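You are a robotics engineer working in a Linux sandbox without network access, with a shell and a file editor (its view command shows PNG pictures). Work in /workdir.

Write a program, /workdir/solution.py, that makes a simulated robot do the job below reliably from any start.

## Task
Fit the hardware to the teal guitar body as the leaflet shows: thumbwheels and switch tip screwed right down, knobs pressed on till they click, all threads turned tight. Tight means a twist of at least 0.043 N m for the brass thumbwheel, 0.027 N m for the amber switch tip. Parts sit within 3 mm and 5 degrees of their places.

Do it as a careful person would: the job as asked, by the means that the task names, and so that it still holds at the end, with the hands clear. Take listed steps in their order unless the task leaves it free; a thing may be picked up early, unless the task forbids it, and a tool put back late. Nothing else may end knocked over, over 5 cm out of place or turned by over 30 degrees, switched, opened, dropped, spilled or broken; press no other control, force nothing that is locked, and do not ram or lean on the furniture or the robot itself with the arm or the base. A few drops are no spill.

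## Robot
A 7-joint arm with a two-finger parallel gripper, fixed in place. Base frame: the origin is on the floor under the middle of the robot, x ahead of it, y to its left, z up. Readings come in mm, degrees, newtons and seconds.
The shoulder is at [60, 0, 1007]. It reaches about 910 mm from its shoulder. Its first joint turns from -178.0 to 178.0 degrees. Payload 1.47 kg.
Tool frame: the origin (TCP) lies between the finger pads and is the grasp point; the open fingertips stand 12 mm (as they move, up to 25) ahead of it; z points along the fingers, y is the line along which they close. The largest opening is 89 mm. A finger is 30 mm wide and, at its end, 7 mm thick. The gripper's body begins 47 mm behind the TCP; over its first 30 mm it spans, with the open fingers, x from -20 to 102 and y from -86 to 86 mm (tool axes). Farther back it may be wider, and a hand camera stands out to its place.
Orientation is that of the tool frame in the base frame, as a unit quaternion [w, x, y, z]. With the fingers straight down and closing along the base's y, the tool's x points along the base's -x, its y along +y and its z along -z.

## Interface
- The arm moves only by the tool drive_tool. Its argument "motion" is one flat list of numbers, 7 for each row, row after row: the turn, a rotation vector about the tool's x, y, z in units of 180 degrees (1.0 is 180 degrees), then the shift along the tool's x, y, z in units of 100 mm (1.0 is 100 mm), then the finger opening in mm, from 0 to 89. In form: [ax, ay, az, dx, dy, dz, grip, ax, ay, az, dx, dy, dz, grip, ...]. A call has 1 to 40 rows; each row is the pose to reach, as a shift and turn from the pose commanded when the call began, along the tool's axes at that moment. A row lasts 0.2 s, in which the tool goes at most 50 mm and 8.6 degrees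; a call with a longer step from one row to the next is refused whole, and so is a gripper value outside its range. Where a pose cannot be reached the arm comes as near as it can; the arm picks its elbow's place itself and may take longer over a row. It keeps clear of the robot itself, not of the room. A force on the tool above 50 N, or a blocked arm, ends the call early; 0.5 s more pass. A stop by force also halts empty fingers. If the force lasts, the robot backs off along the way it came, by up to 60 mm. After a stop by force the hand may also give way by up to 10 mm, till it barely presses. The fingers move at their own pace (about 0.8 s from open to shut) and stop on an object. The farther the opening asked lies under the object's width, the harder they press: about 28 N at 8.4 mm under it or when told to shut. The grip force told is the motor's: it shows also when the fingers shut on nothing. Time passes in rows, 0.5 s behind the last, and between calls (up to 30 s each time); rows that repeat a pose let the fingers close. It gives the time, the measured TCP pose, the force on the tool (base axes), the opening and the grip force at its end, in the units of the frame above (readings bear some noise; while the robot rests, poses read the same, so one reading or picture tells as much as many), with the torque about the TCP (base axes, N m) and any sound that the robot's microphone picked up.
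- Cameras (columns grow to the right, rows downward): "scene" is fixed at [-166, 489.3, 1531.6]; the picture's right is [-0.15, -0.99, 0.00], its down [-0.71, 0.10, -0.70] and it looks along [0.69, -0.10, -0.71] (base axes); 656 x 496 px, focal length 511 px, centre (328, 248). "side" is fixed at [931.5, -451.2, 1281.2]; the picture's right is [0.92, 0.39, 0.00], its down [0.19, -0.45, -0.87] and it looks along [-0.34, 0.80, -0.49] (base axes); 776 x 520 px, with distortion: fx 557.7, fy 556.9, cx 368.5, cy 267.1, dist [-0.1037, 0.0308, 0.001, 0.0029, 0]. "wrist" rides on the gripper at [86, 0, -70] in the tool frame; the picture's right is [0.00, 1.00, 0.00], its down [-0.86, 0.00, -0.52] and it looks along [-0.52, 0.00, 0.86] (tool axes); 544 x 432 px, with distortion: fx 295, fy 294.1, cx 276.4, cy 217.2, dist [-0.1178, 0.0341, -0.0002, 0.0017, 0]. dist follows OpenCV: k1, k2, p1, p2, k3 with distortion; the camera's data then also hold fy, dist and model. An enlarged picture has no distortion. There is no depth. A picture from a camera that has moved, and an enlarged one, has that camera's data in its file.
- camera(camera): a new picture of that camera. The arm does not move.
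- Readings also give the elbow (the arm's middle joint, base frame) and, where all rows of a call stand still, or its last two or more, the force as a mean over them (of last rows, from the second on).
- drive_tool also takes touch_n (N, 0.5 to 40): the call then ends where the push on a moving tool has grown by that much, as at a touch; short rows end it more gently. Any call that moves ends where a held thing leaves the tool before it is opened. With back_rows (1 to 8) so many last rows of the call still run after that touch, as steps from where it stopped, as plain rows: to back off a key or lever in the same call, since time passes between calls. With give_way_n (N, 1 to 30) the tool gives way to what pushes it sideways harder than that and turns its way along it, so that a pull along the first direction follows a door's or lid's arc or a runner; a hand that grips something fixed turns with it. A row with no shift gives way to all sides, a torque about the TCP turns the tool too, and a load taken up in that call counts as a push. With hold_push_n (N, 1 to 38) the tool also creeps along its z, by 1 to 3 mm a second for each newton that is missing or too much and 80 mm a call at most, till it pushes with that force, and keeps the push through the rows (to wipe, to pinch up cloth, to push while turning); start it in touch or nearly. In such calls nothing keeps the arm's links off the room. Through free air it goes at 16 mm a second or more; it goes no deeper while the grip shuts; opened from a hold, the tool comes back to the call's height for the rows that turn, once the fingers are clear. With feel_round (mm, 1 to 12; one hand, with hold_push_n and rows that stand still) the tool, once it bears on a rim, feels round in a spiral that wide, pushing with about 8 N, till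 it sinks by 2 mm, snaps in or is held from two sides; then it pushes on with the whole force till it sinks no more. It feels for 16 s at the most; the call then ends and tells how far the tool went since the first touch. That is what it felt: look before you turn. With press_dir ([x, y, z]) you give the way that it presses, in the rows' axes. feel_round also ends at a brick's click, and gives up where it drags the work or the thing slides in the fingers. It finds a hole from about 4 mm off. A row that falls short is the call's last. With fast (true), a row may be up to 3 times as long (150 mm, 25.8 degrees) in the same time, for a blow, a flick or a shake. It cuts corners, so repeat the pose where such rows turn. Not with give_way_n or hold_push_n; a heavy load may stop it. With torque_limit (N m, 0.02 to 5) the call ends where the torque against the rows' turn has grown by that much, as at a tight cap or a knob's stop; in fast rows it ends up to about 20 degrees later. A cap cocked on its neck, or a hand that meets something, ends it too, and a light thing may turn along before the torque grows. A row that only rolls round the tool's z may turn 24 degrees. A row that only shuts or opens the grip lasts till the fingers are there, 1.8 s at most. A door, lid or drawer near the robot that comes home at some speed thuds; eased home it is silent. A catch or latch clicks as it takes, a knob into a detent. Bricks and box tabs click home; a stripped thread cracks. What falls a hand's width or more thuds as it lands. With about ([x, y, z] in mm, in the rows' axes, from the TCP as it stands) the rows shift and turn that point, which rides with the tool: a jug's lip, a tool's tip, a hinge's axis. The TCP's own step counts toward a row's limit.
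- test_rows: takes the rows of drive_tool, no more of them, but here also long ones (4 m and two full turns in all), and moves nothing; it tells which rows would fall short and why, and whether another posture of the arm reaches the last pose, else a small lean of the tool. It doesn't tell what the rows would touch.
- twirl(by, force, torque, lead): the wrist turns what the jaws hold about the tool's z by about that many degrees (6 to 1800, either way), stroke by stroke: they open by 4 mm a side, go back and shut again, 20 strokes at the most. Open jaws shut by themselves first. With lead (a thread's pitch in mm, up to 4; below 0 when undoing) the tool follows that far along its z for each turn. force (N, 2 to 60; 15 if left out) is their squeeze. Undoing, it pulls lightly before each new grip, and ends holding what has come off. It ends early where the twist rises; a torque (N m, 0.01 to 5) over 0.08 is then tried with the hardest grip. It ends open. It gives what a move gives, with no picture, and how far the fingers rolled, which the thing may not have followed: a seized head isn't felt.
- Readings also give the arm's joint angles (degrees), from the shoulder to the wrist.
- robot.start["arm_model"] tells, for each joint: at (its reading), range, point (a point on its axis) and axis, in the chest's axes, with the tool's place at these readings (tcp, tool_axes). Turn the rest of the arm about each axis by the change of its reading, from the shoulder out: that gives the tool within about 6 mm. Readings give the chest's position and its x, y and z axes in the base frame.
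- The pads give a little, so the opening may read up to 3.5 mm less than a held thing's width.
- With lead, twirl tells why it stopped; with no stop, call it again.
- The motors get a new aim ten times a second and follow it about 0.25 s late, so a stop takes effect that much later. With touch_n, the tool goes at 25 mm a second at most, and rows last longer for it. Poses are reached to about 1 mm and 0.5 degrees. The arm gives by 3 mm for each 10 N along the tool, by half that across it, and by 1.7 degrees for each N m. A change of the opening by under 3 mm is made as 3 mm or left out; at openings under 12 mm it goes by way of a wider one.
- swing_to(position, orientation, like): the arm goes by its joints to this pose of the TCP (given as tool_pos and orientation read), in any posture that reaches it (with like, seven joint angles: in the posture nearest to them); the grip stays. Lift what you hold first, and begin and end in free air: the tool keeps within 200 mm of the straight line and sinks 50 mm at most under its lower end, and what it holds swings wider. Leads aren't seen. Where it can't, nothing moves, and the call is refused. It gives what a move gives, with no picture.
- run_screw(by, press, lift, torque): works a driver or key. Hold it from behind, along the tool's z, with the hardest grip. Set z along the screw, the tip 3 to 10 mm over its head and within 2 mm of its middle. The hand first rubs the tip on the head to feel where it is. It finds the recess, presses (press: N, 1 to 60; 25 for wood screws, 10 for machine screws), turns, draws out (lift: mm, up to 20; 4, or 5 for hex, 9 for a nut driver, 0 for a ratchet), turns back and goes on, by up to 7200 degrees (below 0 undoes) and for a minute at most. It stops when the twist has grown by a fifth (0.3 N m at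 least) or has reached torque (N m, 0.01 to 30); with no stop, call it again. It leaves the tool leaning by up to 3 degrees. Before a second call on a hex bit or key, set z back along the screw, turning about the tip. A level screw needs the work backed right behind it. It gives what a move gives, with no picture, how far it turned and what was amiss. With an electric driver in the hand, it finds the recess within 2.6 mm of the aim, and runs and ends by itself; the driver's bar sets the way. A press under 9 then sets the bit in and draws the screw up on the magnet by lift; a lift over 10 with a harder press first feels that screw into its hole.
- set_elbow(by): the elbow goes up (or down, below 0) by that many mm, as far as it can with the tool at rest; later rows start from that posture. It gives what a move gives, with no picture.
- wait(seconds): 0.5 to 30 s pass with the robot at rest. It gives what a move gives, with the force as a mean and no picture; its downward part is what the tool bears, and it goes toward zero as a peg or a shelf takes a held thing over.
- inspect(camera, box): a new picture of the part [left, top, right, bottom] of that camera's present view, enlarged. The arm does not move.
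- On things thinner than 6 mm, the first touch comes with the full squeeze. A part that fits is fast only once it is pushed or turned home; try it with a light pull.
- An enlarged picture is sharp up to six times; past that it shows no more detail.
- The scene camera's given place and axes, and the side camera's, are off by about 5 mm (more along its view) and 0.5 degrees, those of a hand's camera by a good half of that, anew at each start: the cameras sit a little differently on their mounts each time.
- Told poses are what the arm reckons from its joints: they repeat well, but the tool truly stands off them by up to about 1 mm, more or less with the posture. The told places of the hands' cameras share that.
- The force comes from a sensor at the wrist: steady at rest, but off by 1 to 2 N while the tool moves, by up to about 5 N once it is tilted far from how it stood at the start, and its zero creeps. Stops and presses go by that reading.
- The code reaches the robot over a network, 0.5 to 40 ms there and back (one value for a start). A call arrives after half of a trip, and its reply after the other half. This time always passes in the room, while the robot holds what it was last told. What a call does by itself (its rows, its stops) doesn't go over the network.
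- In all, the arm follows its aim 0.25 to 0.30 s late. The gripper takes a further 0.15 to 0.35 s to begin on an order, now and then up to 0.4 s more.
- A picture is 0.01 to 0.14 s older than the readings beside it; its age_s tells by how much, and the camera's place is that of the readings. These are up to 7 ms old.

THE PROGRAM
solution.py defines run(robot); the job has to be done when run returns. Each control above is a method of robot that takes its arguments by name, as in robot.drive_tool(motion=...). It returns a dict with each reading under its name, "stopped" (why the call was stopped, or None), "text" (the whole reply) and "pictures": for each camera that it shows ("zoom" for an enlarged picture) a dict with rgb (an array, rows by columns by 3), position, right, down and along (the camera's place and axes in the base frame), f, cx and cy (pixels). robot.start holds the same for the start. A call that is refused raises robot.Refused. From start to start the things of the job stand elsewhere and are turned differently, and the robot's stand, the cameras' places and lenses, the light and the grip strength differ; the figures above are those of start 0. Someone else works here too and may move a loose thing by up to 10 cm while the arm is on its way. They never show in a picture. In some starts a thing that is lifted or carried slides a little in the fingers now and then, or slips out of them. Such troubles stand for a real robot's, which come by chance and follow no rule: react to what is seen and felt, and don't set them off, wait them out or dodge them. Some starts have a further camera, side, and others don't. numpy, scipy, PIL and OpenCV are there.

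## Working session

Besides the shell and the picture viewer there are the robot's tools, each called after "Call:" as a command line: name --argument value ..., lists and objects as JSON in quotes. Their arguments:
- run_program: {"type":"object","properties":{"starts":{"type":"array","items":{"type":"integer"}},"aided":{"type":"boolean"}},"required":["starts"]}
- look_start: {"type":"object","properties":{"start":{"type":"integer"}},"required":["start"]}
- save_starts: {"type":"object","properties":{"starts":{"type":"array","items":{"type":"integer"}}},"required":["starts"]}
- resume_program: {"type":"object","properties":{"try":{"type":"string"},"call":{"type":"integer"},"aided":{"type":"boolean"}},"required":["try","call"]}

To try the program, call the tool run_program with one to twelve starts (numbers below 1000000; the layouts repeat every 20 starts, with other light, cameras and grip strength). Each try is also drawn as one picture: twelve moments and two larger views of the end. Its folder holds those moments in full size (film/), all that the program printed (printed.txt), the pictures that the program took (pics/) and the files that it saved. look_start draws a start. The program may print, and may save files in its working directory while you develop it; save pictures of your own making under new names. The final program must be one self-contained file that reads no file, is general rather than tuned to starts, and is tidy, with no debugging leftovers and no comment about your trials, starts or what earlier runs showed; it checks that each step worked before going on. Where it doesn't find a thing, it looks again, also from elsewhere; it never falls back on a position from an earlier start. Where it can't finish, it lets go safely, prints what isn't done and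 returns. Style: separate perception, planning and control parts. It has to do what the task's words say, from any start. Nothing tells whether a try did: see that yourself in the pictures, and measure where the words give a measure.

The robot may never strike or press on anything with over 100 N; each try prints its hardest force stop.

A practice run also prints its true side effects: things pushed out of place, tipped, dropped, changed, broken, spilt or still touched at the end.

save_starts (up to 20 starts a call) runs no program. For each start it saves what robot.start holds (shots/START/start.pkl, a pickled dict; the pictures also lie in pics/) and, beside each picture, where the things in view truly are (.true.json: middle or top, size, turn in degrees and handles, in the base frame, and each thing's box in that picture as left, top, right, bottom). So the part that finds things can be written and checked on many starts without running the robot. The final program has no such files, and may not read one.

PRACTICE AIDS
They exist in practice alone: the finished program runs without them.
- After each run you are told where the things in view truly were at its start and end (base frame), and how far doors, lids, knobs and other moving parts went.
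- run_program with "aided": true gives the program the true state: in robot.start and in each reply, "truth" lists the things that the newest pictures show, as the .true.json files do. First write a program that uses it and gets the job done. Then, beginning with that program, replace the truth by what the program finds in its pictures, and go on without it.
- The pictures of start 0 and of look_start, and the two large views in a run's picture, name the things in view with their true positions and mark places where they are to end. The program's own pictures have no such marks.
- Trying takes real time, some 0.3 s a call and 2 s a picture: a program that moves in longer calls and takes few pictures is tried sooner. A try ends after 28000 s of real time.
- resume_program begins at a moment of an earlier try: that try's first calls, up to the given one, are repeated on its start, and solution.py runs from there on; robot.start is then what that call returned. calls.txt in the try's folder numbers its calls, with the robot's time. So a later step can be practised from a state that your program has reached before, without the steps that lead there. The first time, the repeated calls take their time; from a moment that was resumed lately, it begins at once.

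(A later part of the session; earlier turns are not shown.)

```bash
cd /workdir && cat src/a_geometry.py
```

```text
"""Fits the hardware to the guitar body in the order of the leaflet.

Lengths are in mm, angles in degrees, and poses are 4 x 4 matrices in the base
frame. The file has five parts: geometry, perception, planning, control, the job.
"""
import copy
import itertools
from contextlib import suppress
from dataclasses import dataclass, replace
from functools import cached_property, lru_cache

import cv2
import numpy as np
from scipy.ndimage import gaussian_filter1d
from scipy.spatial import ConvexHull
from scipy.spatial.transform import Rotation


# =============================================================================
# Geometry: poses, and the shapes of the guitar, its hardware and the hand
# =============================================================================

def shift(x=0.0, y=0.0, z=0.0):
    pose = np.eye(4)
    pose[:3, 3] = x, y, z
    return pose


def turn(x=0.0, y=0.0, z=0.0):
    """The pose that turns by this rotation vector."""
    pose = np.eye(4)
    pose[:3, :3] = Rotation.from_rotvec([x, y, z], degrees=True).as_matrix()
    return pose


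def step_pose(step):
    """The pose for six numbers: a shift, then a rotation vector."""
    return shift(*step[:3]) @ turn(*step[3:])


def pose_step(pose):
    return np.r_[pose[:3, 3], Rotation.from_matrix(pose[:3, :3]).as_rotvec(degrees=True)]


def inverse(pose):
    back = np.eye(4)
    back[:3, :3] = pose[:3, :3].T
    back[:3, 3] = -pose[:3, :3].T @ pose[:3, 3]
    return back


def raised(pose, height):
    return shift(z=height) @ pose


def apply(pose, points):
    return np.asarray(points, float) @ pose[:3, :3].T + pose[:3, 3]


def turn_between(start, end):
    """The angle by which one pose is turned against the other."""
    return float(np.linalg.norm(pose_step(inverse(start) @ end)[3:]))


def unit(vectors):
    return vectors / (np.linalg.norm(vectors, axis=-1, keepdims=True) + 1e-12)


def wrap(angle, period=360.0):
    return (angle + period / 2) % period - period / 2


def heading(vector):
    return float(np.degrees(np.arctan2(vector[1], vector[0])))


def tilt(pose):
    """The angle between the pose's z axis and straight up."""
    return float(np.degrees(np.arccos(np.clip(pose[2, 2], -1, 1))))


def upright(pose, level=None):
    """The pose without its tilt, and at this level."""
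    return shift(*pose[:2, 3], pose[2, 3] if level is None else level) @ turn(z=heading(pose[:3, 0]))


def box_corners(*ranges):
    return np.array(list(itertools.product(*ranges)), float)


def surface_points(ranges, spacing):
    axes = [np.linspace(a, b, int(abs(b - a) / spacing) + 2) for a, b in ranges]
    points = box_corners(*axes)
    return points[np.any([np.isin(points[:, k], ranges[k]) for k in range(3)], axis=0)]


def circle_points(radius, z, centre=(0, 0), count=48):
    angle = np.linspace(0, 2 * np.pi, count, endpoint=False)
    return np.c_[centre[0] + radius * np.cos(angle), centre[1] + radius * np.sin(angle),
                 np.full(count, float(z))]


def rectangle_points(half_x, half_y, z, centre=(0, 0)):
    signs = np.array([(-1, -1), (1, -1), (1, 1), (-1, 1)])
    return np.c_[signs * (half_x, half_y) + centre, np.full(4, float(z))]


def turned_points(profile, centre=(0, 0)):
    """Points of the solid that a profile of (radius, z) pairs sweeps about z."""
    return np.vstack([circle_points(radius, z, centre, 40) for radius, z in profile])


def resample(corners, spacing, least=12):
    """Evenly spaced points of a closed polygon, with its direction at each."""
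    sides = np.roll(corners, -1, axis=0) - corners
    lengths = np.linalg.norm(sides, axis=1)
    ends = np.cumsum(lengths)
    count = max(least, int(ends[-1] / spacing))
    along = (np.arange(count) + 0.5) * ends[-1] / count
    side = np.searchsorted(ends, along)
    directions = unit(sides[side])
    return corners[side] + directions * (along - ends[side] + lengths[side])[:, None], directions


class Solid:
    """The convex hull of some points."""

    def __init__(self, points):
        hull = ConvexHull(points)
        self.points = hull.points[hull.vertices]
        self.planes = np.unique(np.round(hull.equations, 5), axis=0)
        self.centre = (self.points.min(0) + self.points.max(0)) / 2
        self.radius = np.linalg.norm(self.points - self.centre, axis=1).max()

    def contains(self, points):
        return (points @ self.planes[:, :3].T + self.planes[:, 3]).max(1) < 0.1

    def silhouette(self, eye, spacing):
        along = unit(self.centre - eye)
        across = unit(np.cross(along, np.eye(3)[np.argmin(abs(along))]))
        rays = self.points - eye
        flat = np.c_[rays @ across, rays @ np.cross(along, across)] / (rays @ along)[:, None]
        order = cv2.convexHull((flat * 1000).astype(np.float32), returnPoints=False)
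        return resample(self.points[order.ravel()], spacing)

    def hides(self, points, eye, margin):
        """Which points the solid, grown by the margin, hides from the eye."""
        rays = eye - points
        miss = np.linalg.norm(np.cross(self.centre - points, unit(rays)), axis=1)
        hidden = miss < self.radius + 2 * abs(margin)
        if hidden.any():
            height = points[hidden] @ self.planes[:, :3].T + self.planes[:, 3] - margin
            slope = rays[hidden] @ self.planes[:, :3].T
            cross = -height / np.where(abs(slope) < 1e-9, 1e-9, slope)
            enter = np.where(slope <= -1e-9, cross, 0).max(1).clip(0)
            hidden[hidden] = enter < np.where(slope > -1e-9, cross, 1).min(1).clip(None, 1)
        return hidden


class Shape:
    """A rigid thing as it shows in pictures: creases, and solids with silhouettes."""

    def __init__(self, creases=(), rounded=(), solids=(), spacing=1.5):
        samples = [resample(np.asarray(crease, float), spacing) for crease in creases]
        self.points = np.vstack([s[0] for s in samples] + [np.zeros((0, 3))])
        self.directions = np.vstack([s[1] for s in samples] + [np.zeros((0, 3))])
        self.rounded = [Solid(points) for points in rounded]
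        self.solids = self.rounded + [Solid(points) for points in solids]
        self.spacing = spacing
        points = np.vstack([self.points] + [solid.points for solid in self.solids])
        self.low, self.high = points.min(0), points.max(0)
        self.middle = (self.low + self.high) / 2

    def hides(self, points, eye, margin):
        hidden = np.zeros(len(points), bool)
        for solid in self.solids:
            hidden |= solid.hides(points, eye, margin)
        return hidden

    def bounds(self, margin=0.0):
        """The corners of the box round the shape."""
        return box_corners(*zip(self.low - margin, self.high + margin))

    @cached_property
    def shell(self):
        """Points all over the box round the shape."""
        return surface_points(list(zip(self.low, self.high)), 3)

    def underside(self, lay):
        """Points spread over the face on which the shape stands, in this pose on the level 0."""
        halves = apply(lay, self.bounds()).max(0)[:2] - 0.1
        points = box_corners(*[np.linspace(-half, half, int(half) + 1) for half in halves], (2,))
        inside = [solid.contains(apply(inverse(lay), points)) for solid in self.solids]
        return points[np.any(inside, axis=0)] * (1, 1, 0)

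    @cached_property
    def core(self):
        """Points well inside the solids."""
        return np.vstack([(s.centre + share * (s.points - s.centre))[::1 + len(s.points) // 16]
                          for s in self.solids if s.radius > 8 for share in (0.2, 0.4, 0.55, 0.7)])

    def contour(self, eye):
        """The edge points seen from the eye, and the edges' directions there."""
        outlines = [solid.silhouette(eye, self.spacing) for solid in self.rounded]
        points = np.vstack([self.points] + [o[0] for o in outlines])
        directions = np.vstack([self.directions] + [o[1] for o in outlines])
        seen = ~self.hides(points, eye, -0.15)
        return points[seen], directions[seen]


class Assembly:
    """Shapes that are fixed to one another, each with its pose."""

    def __init__(self, members):
        self.members = members

    def contour(self, eye):
        contours = []
        for member in self.members:
            shape, pose = member
            points, directions = shape.contour(apply(inverse(pose), eye))
            points, directions = apply(pose, points), directions @ pose[:3, :3].T
            seen = ~hidden_by([other for other in self.members if other is not member], points, eye)
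            contours.append((points[seen], directions[seen]))
        return tuple(map(np.vstack, zip(*contours)))


def hidden_by(blockers, points, eye):
    """Which points lie behind any of the shapes, each given with its pose."""
    hidden = np.zeros(len(points), bool)
    for shape, pose in blockers:
        back = inverse(pose)
        hidden[~hidden] = shape.hides(apply(back, points[~hidden]), apply(back, eye), 0.7)
    return hidden


def box_creases(half_x, half_y, height):
    return [rectangle_points(half_x, half_y, z) for z in (0, height)]


def bar_shape(half_x, half_y, height, holes, hole_radius, studs=()):
    creases = box_creases(half_x, half_y, height)
    creases += [circle_points(hole_radius, height, (0, y)) for y in holes]
    block = box_corners((-half_x, half_x), (-half_y, half_y), (0, height))
    return Shape(creases, rounded=studs, solids=[block])


def pickup_shape():
    ball = 2 * unit(box_corners(*[np.linspace(-1, 1, 6)] * 3))
    cover = (box_corners((-17, 17), (-33, 33), (2, 24))[:, None] + ball).reshape(-1, 3)
    poles = [circle_points(2.4, 26.3, (x, y)) for x in (-9, 9) for y in range(-25, 26, 10)]
    return Shape(poles, rounded=[cover])


def ring_shape():
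    walls = [box_corners((s * 19.75, s * 23.5), (-46, 46), (0, 7.4)) for s in (-1, 1)]
    walls += [box_corners((-23.5, 23.5), (s * 35.75, s * 46), (0, 7.4)) for s in (-1, 1)]
    return Shape(box_creases(23.4, 45.9, 7.4) + box_creases(19.75, 35.75, 7.4), solids=walls)


# The guitar's frame lies on its top, in the middle of the bridge pickup's cavity,
# with x toward the neck.
USUAL_TABLE = 740.0
BODY_HEIGHT = 42.0
BOARD_HEIGHT = 8.0
CAVITIES = ((0, 0), (85, 0))
NECK_POCKET = rectangle_points(30, 27, -16, (155, 0))
BRIDGE_POSTS = ((-52, 37), (-52, -37))
TAIL_STUDS = ((-102, 41), (-102, -41))
POT_SHAFTS = ((-80, -105), (-130, -105))
SWITCH_POST = (-30, -105)
FLANK = [(-200, 0), (-199, 30), (-195, 62), (-188, 89), (-174, 115), (-151, 140), (-120, 158),
         (-90, 162), (-60, 159), (-30, 150), (2, 136), (34, 115), (47, 111), (61, 111),
         (76, 113), (138, 134), (155, 136)]
HORNS = [(184, 133), (214, 122), (227, 105), (221, 94), (188, 80), (166, 58), (166, 46),
         (184, 29), (184, -29), (164, -52), (170, -78), (186, -94), (190, -104), (186, -119),
         (170, -133)]
OUTLINE = np.array([(x, y, 0) for x, y in FLANK + HORNS] + [(x, -y, 0) for x, y in FLANK[:0:-1]],
                   float)


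def guitar_shape():
    creases, rounded, solids = [], [], []
    for centre in CAVITIES:
        creases += [rectangle_points(19.85, 35.85, -1.2, centre), rectangle_points(17.7, 33.7, -12, centre)]
        rims = [rectangle_points(19.85 + out, 35.85 + out, z, centre)
                for out, z in ((0, -16), (0, -1.2), (1.2, 0), (9, 0))]
        solids += [np.vstack([rim[[k - 1, k]] for rim in rims]) for k in range(4)]
    for centre in BRIDGE_POSTS:
        creases.append(circle_points(5, 4, centre))
        rounded.append(turned_points([(2, 4), (2, 23), (0.6, 24)], centre))
    for centre in TAIL_STUDS:
        creases += [circle_points(r, z, centre) for r, z in ((7, 3), (3.45, 19.4), (2, 21))]
        solids.append(turned_points([(3.45, 3), (3.45, 19.4), (2, 21)], centre))
    for centre in POT_SHAFTS:
        creases += [circle_points(r, z, centre) for r, z in ((4.5, 2.8), (3, 15.9), (2, 17))]
        solids.append(turned_points([(3, 3), (3, 15.9), (2, 17)], centre))
    creases += [circle_points(r, z, SWITCH_POST) for r, z in ((4.5, 2.8), (3, 8), (1, 18))]
    rounded.append(turned_points([(2, 8), (2, 16.7), (1, 18)], SWITCH_POST))
    solids.append(turned_points([(3, 3), (3, 8)], SWITCH_POST))
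    return Shape(creases, rounded, solids)


LEAFLET_ZONE = box_corners((-170, 280), (215, 400), (0, 240))
LEAFLET_FOOT = box_corners((-170, 280), (190, 400), (-BODY_HEIGHT,))
TABLE_ZONE = rectangle_points(800, 400, -BODY_HEIGHT, (0, 185))
GUITAR = guitar_shape()
GUITAR_TOP = Shape([OUTLINE] + [rectangle_points(20.4, 36.4, 0, c) for c in CAVITIES], spacing=5.0)
BOARD = Shape([rectangle_points(80, 120, BOARD_HEIGHT)], spacing=5.0)


@dataclass(frozen=True)
class Hold:
    """Two parallel faces by which the fingers can take a part."""
    width: float            # from one face to the other
    length: float
    heights: tuple          # from where to where the faces reach over the part's underside
    lengthwise: bool = False    # the fingers close along the part's y, not along its x
    offset: float = 0.0     # from the part's middle, along the line of closing
    cost: float = 0.0

    @property
    def levels(self):
        return np.arange(self.heights[0] + 0.25, self.heights[1], 0.5)


LAY_TURNS = turn(), turn(x=180), turn(y=90), turn(y=-90), turn(x=90), turn(x=-90)
UPRIGHT, UPSIDE_DOWN, SIDES, ENDS = 0, 1, (2, 3), (4, 5)


@dataclass(frozen=True, eq=False)
class Kind:
    """A kind of part. Its frame lies in the middle of its underside, with y along its length."""
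    name: str
    colour: str
    shape: Shape
    holds: tuple
    entry: float            # how high over the guitar's top it meets its posts or its rim,
    rest: float             # how high it comes to rest when it is put on,
    home: float             # and how high it ends
    round: bool = False
    rack: tuple = ()        # the peg or the rails on which it may be laid out
    twist: float = 0.0      # the twist in N m at which its thread is tight
    clicks: bool = False
    reversible: bool = False    # it is the same either way up
    chamfer: float = 0.0    # where its faces differ only by a chamfer round the hole's lower end: its radius

    @property
    def spins(self):
        """The turns about its z axis that leave the part as it is."""
        return [turn(z=angle) for angle in range(0, 360, 15 if self.round else 180)]

    @property
    def rack_height(self):
        return -self.rack[0][:, 2].min()

    @property
    def rolls(self):
        return self.round and self.shape.high[2] > self.shape.high[0]

    @property
    def tumbles(self):
        """Whether it is a block that can rest on any of its six faces."""
        return bool(not self.round and self.shape.high[2] > 10)

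    @property
    def rollovers(self):
        """The angles about its y axis by which it may lie otherwise than its outline suggests."""
        return (90, 180, 270) if self.tumbles else (180,) if self.clicks else ()

    @cached_property
    def lays(self):
        """Its poses on the level 0: upright, upside down, on either side and on either end."""
        poses = [pose @ shift(*-self.shape.middle) for pose in LAY_TURNS]
        return [raised(pose, -apply(pose, self.shape.bounds())[:, 2].min()) for pose in poses]

    @property
    def least_score(self):
        """How much of its outline has to show; less where its colour gives it away."""
        return 0.4 if self.colour == 'black' else 0.52

    def is_lying(self, pose):
        return self.round and abs(tilt(pose) - 90) < 45

    def lay(self, pose):
        """The number of the lay that is nearest to the pose."""
        if self.tumbles:
            return int(np.argmax([pose[2, :3] @ lay[2, :3] for lay in self.lays]))
        return ENDS[0] if self.is_lying(pose) else UPSIDE_DOWN if tilt(pose) > 90 else UPRIGHT

    def rolled(self, pose, angle):
        """The pose after the part has been turned on the spot about its y axis."""
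        return pose @ shift(*self.shape.middle) @ turn(y=angle) @ shift(*-self.shape.middle)


def pickup_kind(name, colour):
    holds = Hold(38, 66, (2, 24)), Hold(70, 34, (2, 24), lengthwise=True, cost=0.6)
    return Kind(name, colour, pickup_shape(), holds, entry=0, rest=-12, home=-12)


BLACK_PICKUP = pickup_kind('black pickup', 'black')
GOLD_PICKUP = pickup_kind('gold pickup', 'gold')
RING = Kind('pickup ring', 'grey', ring_shape(),
            (Hold(47, 92, (0, 7.4)), Hold(10.2, 24, (0, 7.4), True, offset=40.85, cost=2.0)),
            entry=14.5, rest=0, home=0)
SADDLES = box_corners((0,), 10.4 * (np.arange(6) - 2.5), (12.45,))
BRIDGE = Kind('bridge', 'grey',
              bar_shape(6.9, 43.9, 10.7, (-37, 37), 2.8,
                        SADDLES[:, None] + box_corners((-2, 2), (-3.8, 3.8), (-1.75, 1.75))),
              (Hold(14, 88, (0, 10.7)),), entry=24, rest=9, home=9)
TAILPIECE = Kind('tailpiece', 'grey', bar_shape(8.9, 50.9, 12.9, (-41, 41), 4.3),
                 (Hold(18, 102, (0, 12.9)),), entry=21, rest=3, home=3, reversible=True)
PLATE = Kind('control plate', 'grey', bar_shape(16, 70, 3, (-50, 0, 50), 5.25),
             (Hold(32, 140, (0, 3)),), entry=18, rest=0, home=0,
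             rack=tuple(box_corners((-23, 23), (y - 4, y + 4), (-8, 0)) for y in (-27, 27)))
WHEEL = Kind('thumbwheel', 'gold',
             Shape([circle_points(radius, z) for radius in (10, 2.2) for z in (0, 5)],
                   [turned_points([(10, 0), (10, 5)])], spacing=1.0),
             (Hold(20, 2, (0, 5)),), entry=24, rest=7, home=4, round=True, twist=0.043, chamfer=2.6,
             rack=(turned_points([(4, -7), (2, 5)]),))
TIP = Kind('switch tip', 'amber',
           Shape([circle_points(2.9, 0)],
                 [turned_points([(6.2, 0), (6.2, 14.9), (4.8, 17), (3.1, 18.4), (0.1, 19)])], spacing=0.7),
           (Hold(12.4, 2, (0, 14)),), entry=18, rest=10.5, home=8, round=True, twist=0.027)
KNOB = Kind('knob', 'black',
            Shape([circle_points(r, z) for r, z in ((9.45, 15.7), (9.45, 0), (4.25, 0), (3.3, 0))],
                  [turned_points([(9.8, 0), (9.85, 7.5), (9.45, 15.7), (7.6, 17), (5, 18), (0.1, 19.1)])],
                  spacing=1.0),
            (Hold(19.8, 2, (0, 14)),), entry=17, rest=5.5, home=3.5, round=True, clicks=True)
UNFASTENED = RING, BLACK_PICKUP, GOLD_PICKUP, BRIDGE, TAILPIECE
KINDS = PLATE, *UNFASTENED, WHEEL, KNOB, TIP


@dataclass(frozen=True)
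class Step:
    """A step of the leaflet: a part, and its place in the guitar's frame."""
    kind: Kind
    place: tuple
    yaw: float = 0.0
    around: 'Step' = None   # the part that this one goes round

    def seat(self, height):
        return shift(*self.place, height) @ turn(z=self.yaw)


PICKUP_STEPS = Step(BLACK_PICKUP, CAVITIES[0]), Step(GOLD_PICKUP, CAVITIES[1])
STEPS = [*(Step(WHEEL, post) for post in BRIDGE_POSTS), *PICKUP_STEPS,
         *(Step(RING, step.place, around=step) for step in PICKUP_STEPS),
         Step(BRIDGE, (BRIDGE_POSTS[0][0], 0)), Step(TAILPIECE, (TAIL_STUDS[0][0], 0)),
         Step(PLATE, POT_SHAFTS[0], 90), Step(TIP, SWITCH_POST),
         *(Step(KNOB, shaft) for shaft in POT_SHAFTS)]


def fingertip_reach(opening):
    """How far the fingertips stand ahead of the TCP; they swing on 55 mm links."""
    return float(np.sqrt(55 ** 2 - (opening / 2 - 9) ** 2) - 30)


HAND_BODY = [((-38, 38), (-52, 52), (-300, -47)), ((60, 104), (-22, 22), (-100, -55))]


def finger_blocks(opening):
    """The fingers as boxes in the tool frame: pads, backs and links."""
    tip, half = fingertip_reach(opening), opening / 2
    return [block for s in (-1, 1) for block in (
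        ((-15, 15), (s * half, s * (half + 7)), (tip - 42, tip)),
        ((-8, 8), (s * half, s * (half + 13)), (tip - 42, tip - 7)),
        ((-15, 15), (s * half, s * (half + 42)), (-90, tip - 40)))]


@lru_cache(maxsize=None)
def fingers_shape(opening):
    return Shape(solids=[box_corners(*block) for block in finger_blocks(opening)])


@lru_cache(maxsize=None)
def hand_points(opening):
    """Points all over the hand, closest together at the fingertips."""
    blocks = zip(finger_blocks(opening) + HAND_BODY, (4, 4, 12) * 2 + (20, 12))
    return np.vstack([surface_points(block, spacing) for block, spacing in blocks])


def fingertip_soles(opening):
    """The end faces of the two fingers, a little proud."""
    end, half = fingertip_reach(opening) - 0.5, opening / 2
    return [box_corners((-15, 15), (s * (half + 1), s * (half + 7)), (end,)) for s in (-1, 1)]


def fingertips_shape(opening):
    """The ends of the fingers' plates and pads; they serve to calibrate the hand's camera."""
    def slab(half_x, ys, end):
        arc = [(half_x - 3 + 3 * np.cos(a), end - 3 + 3 * np.sin(a))
               for a in np.radians([0, 30, 60, 90])]
        return [(s * x, y, z) for x, z in arc + [(half_x, end - 17)] for y in ys for s in (-1, 1)]

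    tip, half = fingertip_reach(opening), opening / 2
    finger = np.array(slab(15.2, (half + 2.1, half + 7.05), tip)
                      + slab(14.35, (half, half + 2.1), tip - 1.1))
    return Shape(rounded=[finger, finger * (1, -1, 1)], spacing=0.5)


class Relief:
    """How high things stand on the table, on a millimetre grid."""
    CORNER, SIZE = np.array([-500, -1000]), (2000, 1700)

    def __init__(self, table):
        self.heights = np.full(self.SIZE, table, np.float32)
        self.grown = {0: self.heights}

    def paint(self, outline, height):
        cv2.fillPoly(self.heights, [np.int32(np.round(outline[:, :2] - self.CORNER))], float(height))

    def add(self, solids):
        """Stands convex things on it, each given by its points."""
        for points in sorted(solids, key=lambda points: points[:, 2].max()):
            self.paint(cv2.convexHull(np.float32(points[:, :2]))[:, 0], points[:, 2].max())

    def under(self, points, margin=0):
        """The greatest height within the margin of each point."""
        if margin not in self.grown:
            disc = cv2.getStructuringElement(cv2.MORPH_ELLIPSE, (2 * margin + 1,) * 2)
            self.grown[margin] = cv2.dilate(self.heights, disc)
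        columns, rows = np.int32(np.round(points[:, :2] - self.CORNER)).T
        return self.grown[margin][rows.clip(0, self.SIZE[0] - 1), columns.clip(0, self.SIZE[1] - 1)]

    def clearance(self, points, margin):
        return float((points[:, 2] - self.under(points, margin)).min())
```

```bash
cd /workdir && cat src/e_job.py; cat dev/r.py; cat dev/harness.py
```

```text
# =============================================================================
# The job
# =============================================================================

class Job:
    ATTEMPTS = 14
    HOVER = 32.0    # how high over the guitar's top a part is held to be looked at
    BOARD_SPOTS = ((345, -55), (345, 55)), ((-315, 55), (-315, -55))
    SEARCH_SPOTS = (*BOARD_SPOTS[0], *BOARD_SPOTS[1], (-250, -130), (-480, 0), (-330, 220), (-110, -40),
                    (50, 190), (90, 0), (50, -130), (300, -130), (500, 0), (350, 220))

    def __init__(self, robot):
        self.robot = robot
        self.arm = Arm(robot)
        self.kinematics = self.arm.kinematics
        self.hand = Hand(self.arm)
        self.camera = Camera(self.arm)
        self.bench = None
        self.done = set()
        self.bumps = []     # where the fingers met something on their way to the present part
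        self.last_seen = None   # where the search for the present part begins, if not at the boards
        self.slant = 0      # changes after each setback, so that things are seen from elsewhere

    # ---- moving and looking

    def planner(self, without=None):
        """A planner for the bench as it is, but for the part that is to be taken."""
        bench = self.bench
        relief = bench.relief([thing for thing in bench.loose if thing is not without])
        if without:
            relief.add(bench.rack_of(without) + self.bumps)
        return Planner(self.kinematics, relief)

    def go(self, target):
        arm = self.arm
        if arm.cramped or abs(arm.joints[4]) > 125:
            self.unwind()
        arm.raise_elbow()
        points = [hand_points(round(arm.opening)), hand_points(round(arm.grip))]
        points += [arm.held.points] if arm.held else []
        arm.travel(self.planner().way(arm.aim, target, np.vstack(points)))

    def unwind(self):
        """Brings the arm back to its usual posture, high over the table and toward the guitar."""
        arm, kinematics = self.arm, self.kinematics
        arm.move(raised(arm.aim, 40), stride=20)
        high = raised(kinematics.drawn_in(arm.aim), max(0, USUAL_TABLE + 300 - arm.aim[2, 3]))
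        arm.move(high, stride=30)
        bearing = kinematics.bearing(self.bench.guitar[:3, 3])
        position = apply(shift(*kinematics.shoulder[:2], high[2, 3]) @ turn(z=bearing), (420, 0, 0))
        try:
            arm.swing(tool_pose(position, bearing, 15))
        except self.robot.Refused:
            arm.follow(kinematics.arc(arm.aim, tool_pose(position, bearing, 15)))

    def face(self, point, distance, yaw=None, slant=0):
        """Brings the open hand's camera over the point. Returns whether the arm can."""
        for other in (0, 1):
            pose = self.planner().viewpoint(self.camera.mount, point, distance, yaw, self.slant + slant + other)
            if pose is not None:
                self.arm.grip = 89.0
                with suppress(Cramped):
                    self.go(pose)
                    return True
        return False

    # ---- finding the guitar and the parts

    def guitar_spots(self):
        """Where the fixed cameras show something teal, and then all round the robot."""
        level = USUAL_TABLE + BODY_HEIGHT
        for name in [name for name in ('scene', 'side') if name in self.robot.start['pictures']]:
            picture = self.robot.camera(camera=name)['pictures'][name]
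            yield from (pose[:3, 3] for pose in teal_bodies([View(picture)], level))
        for bearing in (0, 35, -35, 70, -70):
            yield apply(turn(z=bearing), (500, 0, level))

    def locate_guitar(self):
        """The guitar's pose, from an overview and then from close by."""
        arm = self.arm
        for spot in self.guitar_spots():
            pose = aimed_pose(self.camera.mount, spot, 380, self.kinematics.bearing(spot), 28)
            if self.kinematics.strain(pose) == np.inf:
                continue
            arm.move(raised(arm.aim, max(0, spot[2] + 200 - arm.aim[2, 3])))
            arm.swing(pose)
            arm.wait()
            rough = find_guitar(self.camera.look(), spot[2])
            log('overview', rough and (pose_step(rough.pose), rough.score)) #dev
            if rough and rough.score > 0.5:
                fit = self.measure_guitar(rough.pose)
                if fit.score > 0.45:
                    return fit.pose
        raise Setback('the guitar is not to be seen')

    def measure_guitar(self, guess):
        arm, camera = self.arm, self.camera
        pose = tool_pose(apply(guess, (-60, 10, 90)), heading(guess[:3, 1]), 10)
        if self.bench:
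            self.go(pose)
        else:
            arm.travel(self.kinematics.arc(arm.aim, pose))
            if not camera.calibrate():
                arm.move(arm.aim @ turn(z=20), rest=1)
                camera.calibrate()
        views = [camera.look_past(apply(guess, box_corners(*ranges, (0, 20))))
                 for ranges in (((-140, 110), (-115, 50)), ((-115, 25), (-50, 50)))]
        shape = self.bench.assembly() if self.bench else GUITAR
        fit = fit_shape(shape, guess, views, (5, 5, 8, 0.01, 0.01, 2), search=12)
        log('guitar', pose_step(fit.pose), fit.score) #dev
        return fit

    def relocate_guitar(self):
        fit = self.measure_guitar(self.bench.guitar)
        self.bench.guitar = fit.pose if fit.score > 0.55 else self.locate_guitar()

    def survey(self):
        """Finds the two boards and the parts on them."""
        bench, pairs = self.bench, []
        for spots in self.BOARD_SPOTS:
            views = [self.camera.look_ahead() for spot in spots if self.face(
                apply(bench.guitar, (*spot, -BODY_HEIGHT)), 280, heading(bench.guitar[:3, 1]))]
            board = find_board(views, bench.table)
            bench.boards += [] if board is None else [board]
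            pairs += [views] if views else []
        for views in pairs:
            bench.update(views)
        log('survey', len(bench.boards), bench) #dev

    def look_round(self, point, kind, slant=0):
        """Notes the parts round the point, and searches hard for a missing one of this kind."""
        if self.face(point, 260, slant=slant):
            view = self.camera.look_ahead()
            self.bench.update([view])
            if self.bench.lacks(kind):
                self.bench.seek(kind, view)
            log('round', point, self.bench) #dev

    def examine(self, thing):
        """Looks at a part from close by. Returns it as measured, with the picture, or None."""
        bench, found, view = self.bench, None, None
        for slant in range(1 + (thing.score > bench.SURE)):
            if not found and self.face(thing.middle, 220, slant=slant):
                view = self.camera.look_at(thing.kind.shape, thing.pose, 10).behind(bench.blockers())
                found = bench.measure_again(thing, [view])
                log('examine', thing, found) #dev
                show('examine', [view], found) #dev
                found = found if found and found.score > 0.55 else None
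        bench.loose = [other for other in bench.loose if other is not thing and not (found and found.rivals(other))]
        bench.refuted += [] if found else [thing]
        if view:
            bench.update([self.camera.look_ahead()], keep=found)
        if found:
            bench.confirm(found)
        return found and (found, view)

    def find(self, kind):
        """A loose part of this kind that has just been seen from close by, with that picture."""
        bench = self.bench
        spots = [apply(bench.guitar, (*spot, -BODY_HEIGHT / 2)) for spot in self.SEARCH_SPOTS]
        for _ in range(len(spots) + 1):
            while bench.best(kind):
                self.last_seen = bench.best(kind).middle
                sighting = self.examine(bench.best(kind))
                if sighting:
                    return sighting
            if self.last_seen is not None:
                spots.sort(key=lambda spot: np.linalg.norm(spot - self.last_seen))
            if spots:
                self.look_round(spots.pop(0), kind)
        bench.refuted.clear()
        raise Setback(f'no {kind.name} is to be seen')

    # ---- taking and putting

    def plan(self, thing, step):
        guitar = self.bench.guitar
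        transfer = self.planner(thing).route(thing, guitar @ step.seat(step.kind.rest), guitar)
        if not transfer:
            self.bumps.clear()
            confirmed = [self.examine(other) for other in self.bench.doubts() if other is not thing]
            if all(confirmed):
                self.make_room(thing)
            raise Setback(f'the fingers cannot get at the {thing.kind.name}')
        log('plan', transfer) #dev
        return transfer

    def make_room(self, thing):
        """Slides the guitar a little away from a part that lies close beside it."""
        arm, bench = self.arm, self.bench
        shove = thing.middle[2] < bench.guitar[2, 3] - 10 and self.planner().shove(bench.guitar, thing.middle)
        if not shove:
            return
        tool, inward = shove
        length = min(20, 40 - np.linalg.norm(bench.guitar[:3, 3] - bench.first_place))
        if length > 5:
            arm.grip = self.hand.clear = 0.0
            self.go(self.hand.stand_off(tool))
            if self.hand.reach(tool):
                bench.guitar = shift(*self.hand.slide((6 + length) * inward) - 6 * inward) @ bench.guitar
            self.hand.let_go()
            self.relocate_guitar()

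    def stand_over(self, stance):
        self.arm.grip = self.hand.clear = stance.opening
        self.go(self.hand.stand_off(stance.tool))

    def pick(self, step):
        """Takes a part for the step and returns its transfer; None if it lies in its place already."""
        bench, kind = self.bench, step.kind
        seen, first_view = self.find(kind)
        if bench.sits(step, seen, kind.rest):
            bench.loose.remove(seen)
            return None
        self.stand_over(self.plan(seen, step).take)
        view = self.camera.look_at(kind.shape, seen.pose, 10).behind(bench.blockers())
        thing = bench.measure_again(seen, [first_view, view])
        log('measured', thing) #dev
        show('take', [first_view, view], thing) #dev
        if not thing or thing.score < 0.6 * seen.score:
            raise Setback(f'the {kind.name} is no longer where it was')
        bench.loose[bench.loose.index(seen)] = thing
        transfer = self.plan(thing, step)
        self.stand_over(transfer.take)
        if not self.hand.reach(transfer.take.tool):
            self.bumps += [apply(self.arm.pose, sole) for sole in fingertip_soles(self.arm.opening)]
            raise Setback(f'the fingers met something beside the {kind.name}')
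        bench.loose.remove(thing)
        self.hand.take(kind, transfer.take, transfer.grasp.width)
        bench.obstacles += bench.rack_of(thing)
        self.bumps.clear()
        return transfer

    def lay_down(self, stance):
        arm = self.arm
        self.go(raised(stance.tool, 12))
        self.hand.clear = stance.opening
        arm.wait()
        arm.tare()
        self.hand.sink(stance.tool[2, 3] - 8)
        self.bench.add(arm.held.thing(arm.pose))
        self.hand.let_go()

    def put_aside(self):
        """Lays the held part on a free spot of the guitar's top."""
        planner, held = self.planner(), self.arm.held
        part = self.arm.pose @ held.pose
        stances = (planner.putting(held, raised(stage, height)) for height in (0, 6, 12)
                   for stage in planner.stages(held.kind, part, self.bench.guitar))
        self.lay_down(next(filter(None, stances), held.origin))

    def hover(self, stance):
        """Holds the part over its place, a little aside so that the camera sees both."""
        tool = raised(stance.tool, self.bench.guitar[2, 3] + self.HOVER - stance.part[2, 3])
        aside = apply(turn(z=camera_side(tool)), (-12 - 20 * max(0, tool[2, 0]), 0, 0))
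        tool = shift(*aside) @ tool
        points = np.vstack([hand_points(round(self.arm.opening)), self.arm.held.points])
        self.go(raised(tool, max(0, 5 - self.planner().relief.clearance(apply(tool, points), 4))))

    def measure_grip(self):
        arm, held = self.arm, self.arm.held
        view = self.camera.look_at(held.kind.shape, arm.pose @ held.pose, 7)
        fit = fit_held(held, arm.pose, view)
        show('held', [view], Thing(held.kind, fit.pose)) #dev
        if fit.score < 0.35:
            raise Setback(f'the {held.kind.name} does not sit in the fingers as it should')
        held.pose = inverse(arm.pose) @ fit.pose

    def put(self, step, stance):
        """Carries the held part to its place, puts it on and lets go."""
        arm, bench, kind = self.arm, self.bench, step.kind
        for _ in range(4):
            self.hover(stance)
            self.measure_grip()
            view = self.camera.look_past(apply(bench.guitar @ step.seat(kind.rest), kind.shape.bounds(20)))
            lost = not bench.track_guitar(view)
            if lost:
                self.relocate_guitar()
            seat = bench.guitar @ step.seat(kind.rest) if lost else bench.measure_seat(step, view)
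            planned, stance = stance, self.planner().putting(arm.held, seat, stance.part)
            if not stance:
                break
            if lost or turn_between(planned.tool, stance.tool) > 20:
                continue
            self.hand.clear = stance.opening
            tool = raised(stance.tool, seat[2, 3] - stance.part[2, 3])
            proud = max(0, stance.part[2, 3] - seat[2, 3] - stance.clearance)   # the fingertips land first
            if self.hand.put_on(tool, kind.entry - kind.rest, proud + 1.1) < proud + 2.2:
                return self.hand.let_go()
            self.hand.lift()
        raise Setback(f'the {kind.name} did not go onto its place')

    def look_at_place(self, step, height):
        """The part at the step's place as seen from here, or None; and whether the guitar was there."""
        bench, shape = self.bench, step.kind.shape
        view = self.camera.look_at(shape, bench.guitar @ step.seat(height), 22)
        there = bench.track_guitar(view.behind([(shape, bench.guitar @ step.seat(height))]), step)
        return bench.measure_mounted(step, height, view), there

    def is_seated(self, step, height, facing=True):
        """Whether the step's part is in its place; in doubt it is looked at from elsewhere."""
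        bench = self.bench
        thing, there = self.look_at_place(step, height) if facing else (None, True)
        for _ in range(2):
            if thing and bench.sits(step, thing, height):
                break
            if not there:
                self.relocate_guitar()
            if self.face(apply(bench.guitar, (*step.place, height)), 170):
                thing, there = self.look_at_place(step, height)
            if there:
                break
        if thing and bench.sits(step, thing, height):
            bench.fitted[step] = bench.snug(step, thing)
            return True
        bench.fitted.pop(step, None)
        if thing:
            bench.add(thing)
        return False

    def screw_down(self, step):
        kind = step.kind
        width = kind.holds[0].width
        fingertips = kind.home + min(3, kind.shape.high[2] - 5.5)
        point = apply(self.bench.guitar, (*step.place, fingertips + fingertip_reach(width)))
        self.arm.grip = self.hand.clear = width + 10
        self.go(tool_pose(point + (0, 0, 25), self.kinematics.bearing(point) + 110))
        self.hand.screw(kind, point)
        if not self.is_seated(step, kind.home):
            raise Setback(f'the {kind.name} is not right down')

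    def press_on(self, step):
        kind = step.kind
        point = apply(self.bench.guitar, (*step.place, kind.rest + kind.shape.high[2] + fingertip_reach(0)))
        tool = tool_pose(point, self.kinematics.bearing(point))
        self.arm.grip = self.hand.clear = 0.0
        self.go(raised(tool, 15))
        if not self.hand.press(tool):
            raise Setback(f'the {kind.name} did not click')
        if not self.is_seated(step, kind.rest, facing=False):
            raise Setback(f'the {kind.name} has left its shaft')

    # ---- the steps

    def recover(self, step):
        """Frees the hand, and looks where the part has got to."""
        arm, bench = self.arm, self.bench
        self.slant += 1
        bench.mishandled.add(step.kind)
        if arm.held:
            return self.put_aside()
        self.last_seen = np.r_[arm.pose[:2, 3], bench.guitar[2, 3] - BODY_HEIGHT / 2]
        self.hand.let_go()
        near = np.hypot(*(self.last_seen - apply(bench.guitar, (*step.place, 0)))[:2]) < 60
        if not (near and self.is_seated(step, step.kind.rest, facing=False)):
            self.look_round(self.last_seen, step.kind)
            if bench.lacks(step.kind):
                self.look_round(self.last_seen, step.kind, slant=1)

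    def do(self, step):
        """Does a step of the leaflet, and tries again after each setback."""
        troubled, clicks = False, self.arm.clicks
        for _ in range(self.ATTEMPTS):
            log('=====', step.kind.name, step.place) #dev
            try:
                if troubled:
                    self.recover(step)
                    troubled = False
                if step not in self.bench.fitted:
                    transfer = self.pick(step)
                    if transfer and transfer.staged:
                        self.lay_down(transfer.put)
                        continue
                    if transfer:
                        self.put(step, transfer.put)
                    if not self.is_seated(step, step.kind.rest):
                        raise Setback(f'the {step.kind.name} does not sit in its place')
                if step.kind.twist:
                    self.screw_down(step)
                if step.kind.clicks and self.arm.clicks == clicks:
                    self.press_on(step)
                self.done.add(step)
                self.slant, self.last_seen = 0, None
                return
            except Exception as setback:
                print(f'Trying again: {setback}.')
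                log('' if isinstance(setback, Setback) else 'FAULT ' + traceback.format_exc()) #dev
                troubled = True
        raise Setback(f'the {step.kind.name} could not be fitted')

    def review(self):
        """Looks once more at the parts that nothing holds down, and fits again what has left its place."""
        facing = self.face(apply(self.bench.guitar, (-10, 0, 0)), 210)
        for step in STEPS:
            if step.kind in UNFASTENED and not self.is_seated(step, step.kind.home, facing):
                self.done.discard(step)
                self.do(step)

    def work(self):
        self.bench = Bench(self.locate_guitar())
        self.survey()
        for step in STEPS:
            self.do(step)
        log('REVIEW') #dev
        self.review()

    def withdraw(self):
        """Lays down what the hand holds, and takes the hand clear of the work."""
        arm = self.arm
        if arm.held:
            self.put_aside()
        elif arm.squeeze > 3:
            self.hand.let_go()
        arm.move(raised(arm.aim, max(0, USUAL_TABLE + 220 - arm.aim[2, 3])), rest=1)


def run(robot):
    job = Job(robot)
    for task in (job.work, job.withdraw):
        try:
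            task()
        except Exception as setback:
            print(f'Stopped: {setback}.')
            log('' if isinstance(setback, Setback) else 'FAULT ' + traceback.format_exc()) #dev
    missing = [step.kind.name for step in STEPS if step not in job.done]
    print('Not done: ' + ', '.join(missing) + '.' if missing else 'All the hardware is fitted.')

# ---------------- resume after a drop: dev/cases.txt lists try, call, state, steps
def run(robot):
    cases=[]
    for l in open('/workdir/dev/cases.txt'):
        name,call,k,steps=l.split(); t=[float(x.split()[1]) for x in open(f'/workdir/runs/{name}/calls.txt') if x.split()[0]==call][0]
        cases.append((abs(t-robot.start['time']),name,int(k),eval(steps)))
    _,name,k,steps=min(cases); log('CASE',name)
    j=resume(robot,f'/workdir/runs/{name}/state{k}.pkl',[]); arm=j.arm; SPY[0].n=0
    arm.aim=arm.pose; arm.grip=j.hand.clear=min(89,arm.opening)
    b=j.bench; gone=min((t for t in b.loose if t.kind is STEPS[steps[0]].kind),key=lambda t:-t.score,default=None)
    if gone and name not in('024_start54','024_start61'): b.loose.remove(gone); b.obstacles+=b.rack_of(gone)
    try:
        j.recover(STEPS[steps[0]])
        for s in steps: j.do(STEPS[s])
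        j.withdraw()
    except Exception: print(traceback.format_exc())


# ---------------- development harness (not part of the final program)
import pickle, time, sys, os, traceback
np.set_printoptions(suppress=True,precision=2,linewidth=170)
SKIP=('mean force',"joints allow a turn about the tool's z of",'time','tool_pos','orientation','force','ft_torque','gripper_width','finger_force','joint angles','elbow','chest position','chest axes')
LOG=open('log.txt','w',buffering=1)
_print=print
def log(*a): _print(*a,file=LOG)
def print(*a):
    _print(*a); log('!!!',*a,'@',SPY[0].n)
def truth_text(truth):
    things=truth['things'] if isinstance(truth,dict) else truth
    try: return ' | '.join(f"{t['name'].split()[-1][:6]} {','.join(str(round(c)) for c in t['centre'])} y{t.get('yaw',0):.0f} t{t.get('tilt',0)}" for t in things if 'centre' in t)
    except Exception: return str(truth)[:3000]
class Spy:
    def __init__(s,robot): s.r=robot; s.start=robot.start; s.Refused=robot.Refused; s.n=0; s.truth=robot.start.get('truth')
    def __getattr__(s,name):
        def call(**kw):
            s.n+=1
            r=getattr(s.r,name)(**kw)
            if r.get('truth'): s.truth=r['truth']; log('   [T]',s.n,truth_text(s.truth))
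            if 'tool_pos' in r and name not in('inspect','camera'):
                k={a:(b if a!='motion' else f'{len(b)//7}r g{b[-1]:.1f}') for a,b in kw.items() if a not in('position','orientation','like','press_dir','seconds')}
                extra=[l.split('; the commanded')[0].replace('the force on the tool changed by as much as was asked','touch') for l in r['text'].split('\n') if l.split(':')[0] not in SKIP]
                log(f"   [{s.n}] {name[:5]} {' '.join(f'{a}={round(b,2)}' if a!='motion' else b for a,b in k.items())} t{r['time']} p{r['tool_pos']} F{r['force']} T{r['ft_torque'][2]} w{r['gripper_width']}/{r['finger_force']} q{np.round(r['joint angles']).astype(int).tolist()}".replace(', ',','),extra or '')
            return r
        return call
def overlay(view,items):
    im=view.image[:,:,::-1].astype(np.uint8).copy()
    for shape,pose in items:
        m=visible_edges(shape,pose,view)
        if m is None: continue
        m=match_edges(m,0.5)
        ok=m.found&(abs(m.misfit(pose))<0.5+0.2*m.scale)
        for u,o in zip(view.project(apply(pose,m.points)),ok):
            cv2.circle(im,(int(u[0]*16),int(u[1]*16)),14,(255,0,255) if o else (255,255,0),-1,cv2.LINE_AA,4)
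    return im
SPY=[None]; JOB=[None]
def show(tag,views,item):
    items=[] if not item else [(item.kind.shape,item.pose)] if isinstance(item,Thing) else [item]
    for k,v in enumerate(views): cv2.imwrite(f'o{SPY[0].n:04d}_{tag}{k}.jpg',overlay(v,items),[1,90])
def _thing(t):
    G=JOB[0].bench.guitar; m=apply(inverse(G),t.middle); s=f"{t.kind.name.split()[-1][:5]}{t.kind.colour[0]*('pickup'==t.kind.name.split()[-1])}({m[0]:.1f},{m[1]:.1f},{m[2]:.1f} t{tilt(t.pose):.0f} s{t.score:.2f})"
    return s
Thing.__repr__=_thing
Bench.__repr__=lambda b:' '.join(map(repr,b.loose))
def _transfer(r):
    kin=JOB[0].kinematics; lo=apply(r.grasp.tool,box_corners((-15,15),(0,),(fingertip_reach(r.grasp.width),)))[:,2].min()
    return f"{'STAGED '*r.staged}w{r.grasp.width:.0f} f{lo:.1f} c{r.cost:.1f} o{r.take.opening}/{r.put.opening} p{np.degrees(np.arcsin(r.take.tool[2,0])):.0f}/{np.degrees(np.arcsin(r.put.tool[2,0])):.0f} r{kin.roll(r.take.tool):.0f}/{kin.roll(r.put.tool):.0f} at {r.take.tool[:3,3]}"
Transfer.__repr__=_transfer
_init=Job.__init__
def _job_init(self,robot): _init(self,robot); JOB[0]=self
Job.__init__=_job_init
_do=Job.do
def _job_do(self,step):
    b=self.bench
    pickle.dump(dict(n=SPY[0].n,G=b.guitar,boards=b.boards,obst=b.obstacles,loose=[(KINDS.index(t.kind),t.pose,t.score) for t in b.loose],fitted={STEPS.index(s):p for s,p in b.fitted.items()},error=self.camera.error,aim=self.arm.aim,grip=self.arm.grip),open(f'state{STEPS.index(step)}.pkl','wb'))
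    log('STATE',STEPS.index(step),'call',SPY[0].n,'cpu',round(time.process_time()))
    return _do(self,step)
Job.do=_job_do
_run=run
def run(robot):
    SPY[0]=Spy(robot)
    try: _run(SPY[0])
    except Exception: print(traceback.format_exc())
    log('cpu',round(time.process_time()))
def resume(robot,path,steps):
    r=SPY[0]=Spy(robot); d=pickle.load(open(path,'rb')); r.n=d['n']-1
    r.start=dict(r.start); r.start['pictures']=dict(r.start.get('pictures') or {},**r.camera(camera='wrist')['pictures'])
    r.start.setdefault('arm_model',pickle.load(open('/workdir/shots/0/start.pkl','rb'))['arm_model']); r.start['pictures'].setdefault('scene',None)
    j=Job(r); b=j.bench=Bench(d['G']); b.boards=d['boards']; b.obstacles=d['obst']; b.loose=[Thing(KINDS[k],p,s) for k,p,s in d['loose']]; b.fitted={STEPS[k]:p for k,p in d['fitted'].items()}
    j.camera.error=d['error']; j.arm.aim=d['aim']; j.arm.grip=d['grip']; j.done=set(b.fitted)
    try:
        for k in steps: j.do(STEPS[k])
    except Exception: print(traceback.format_exc())
    return j
```

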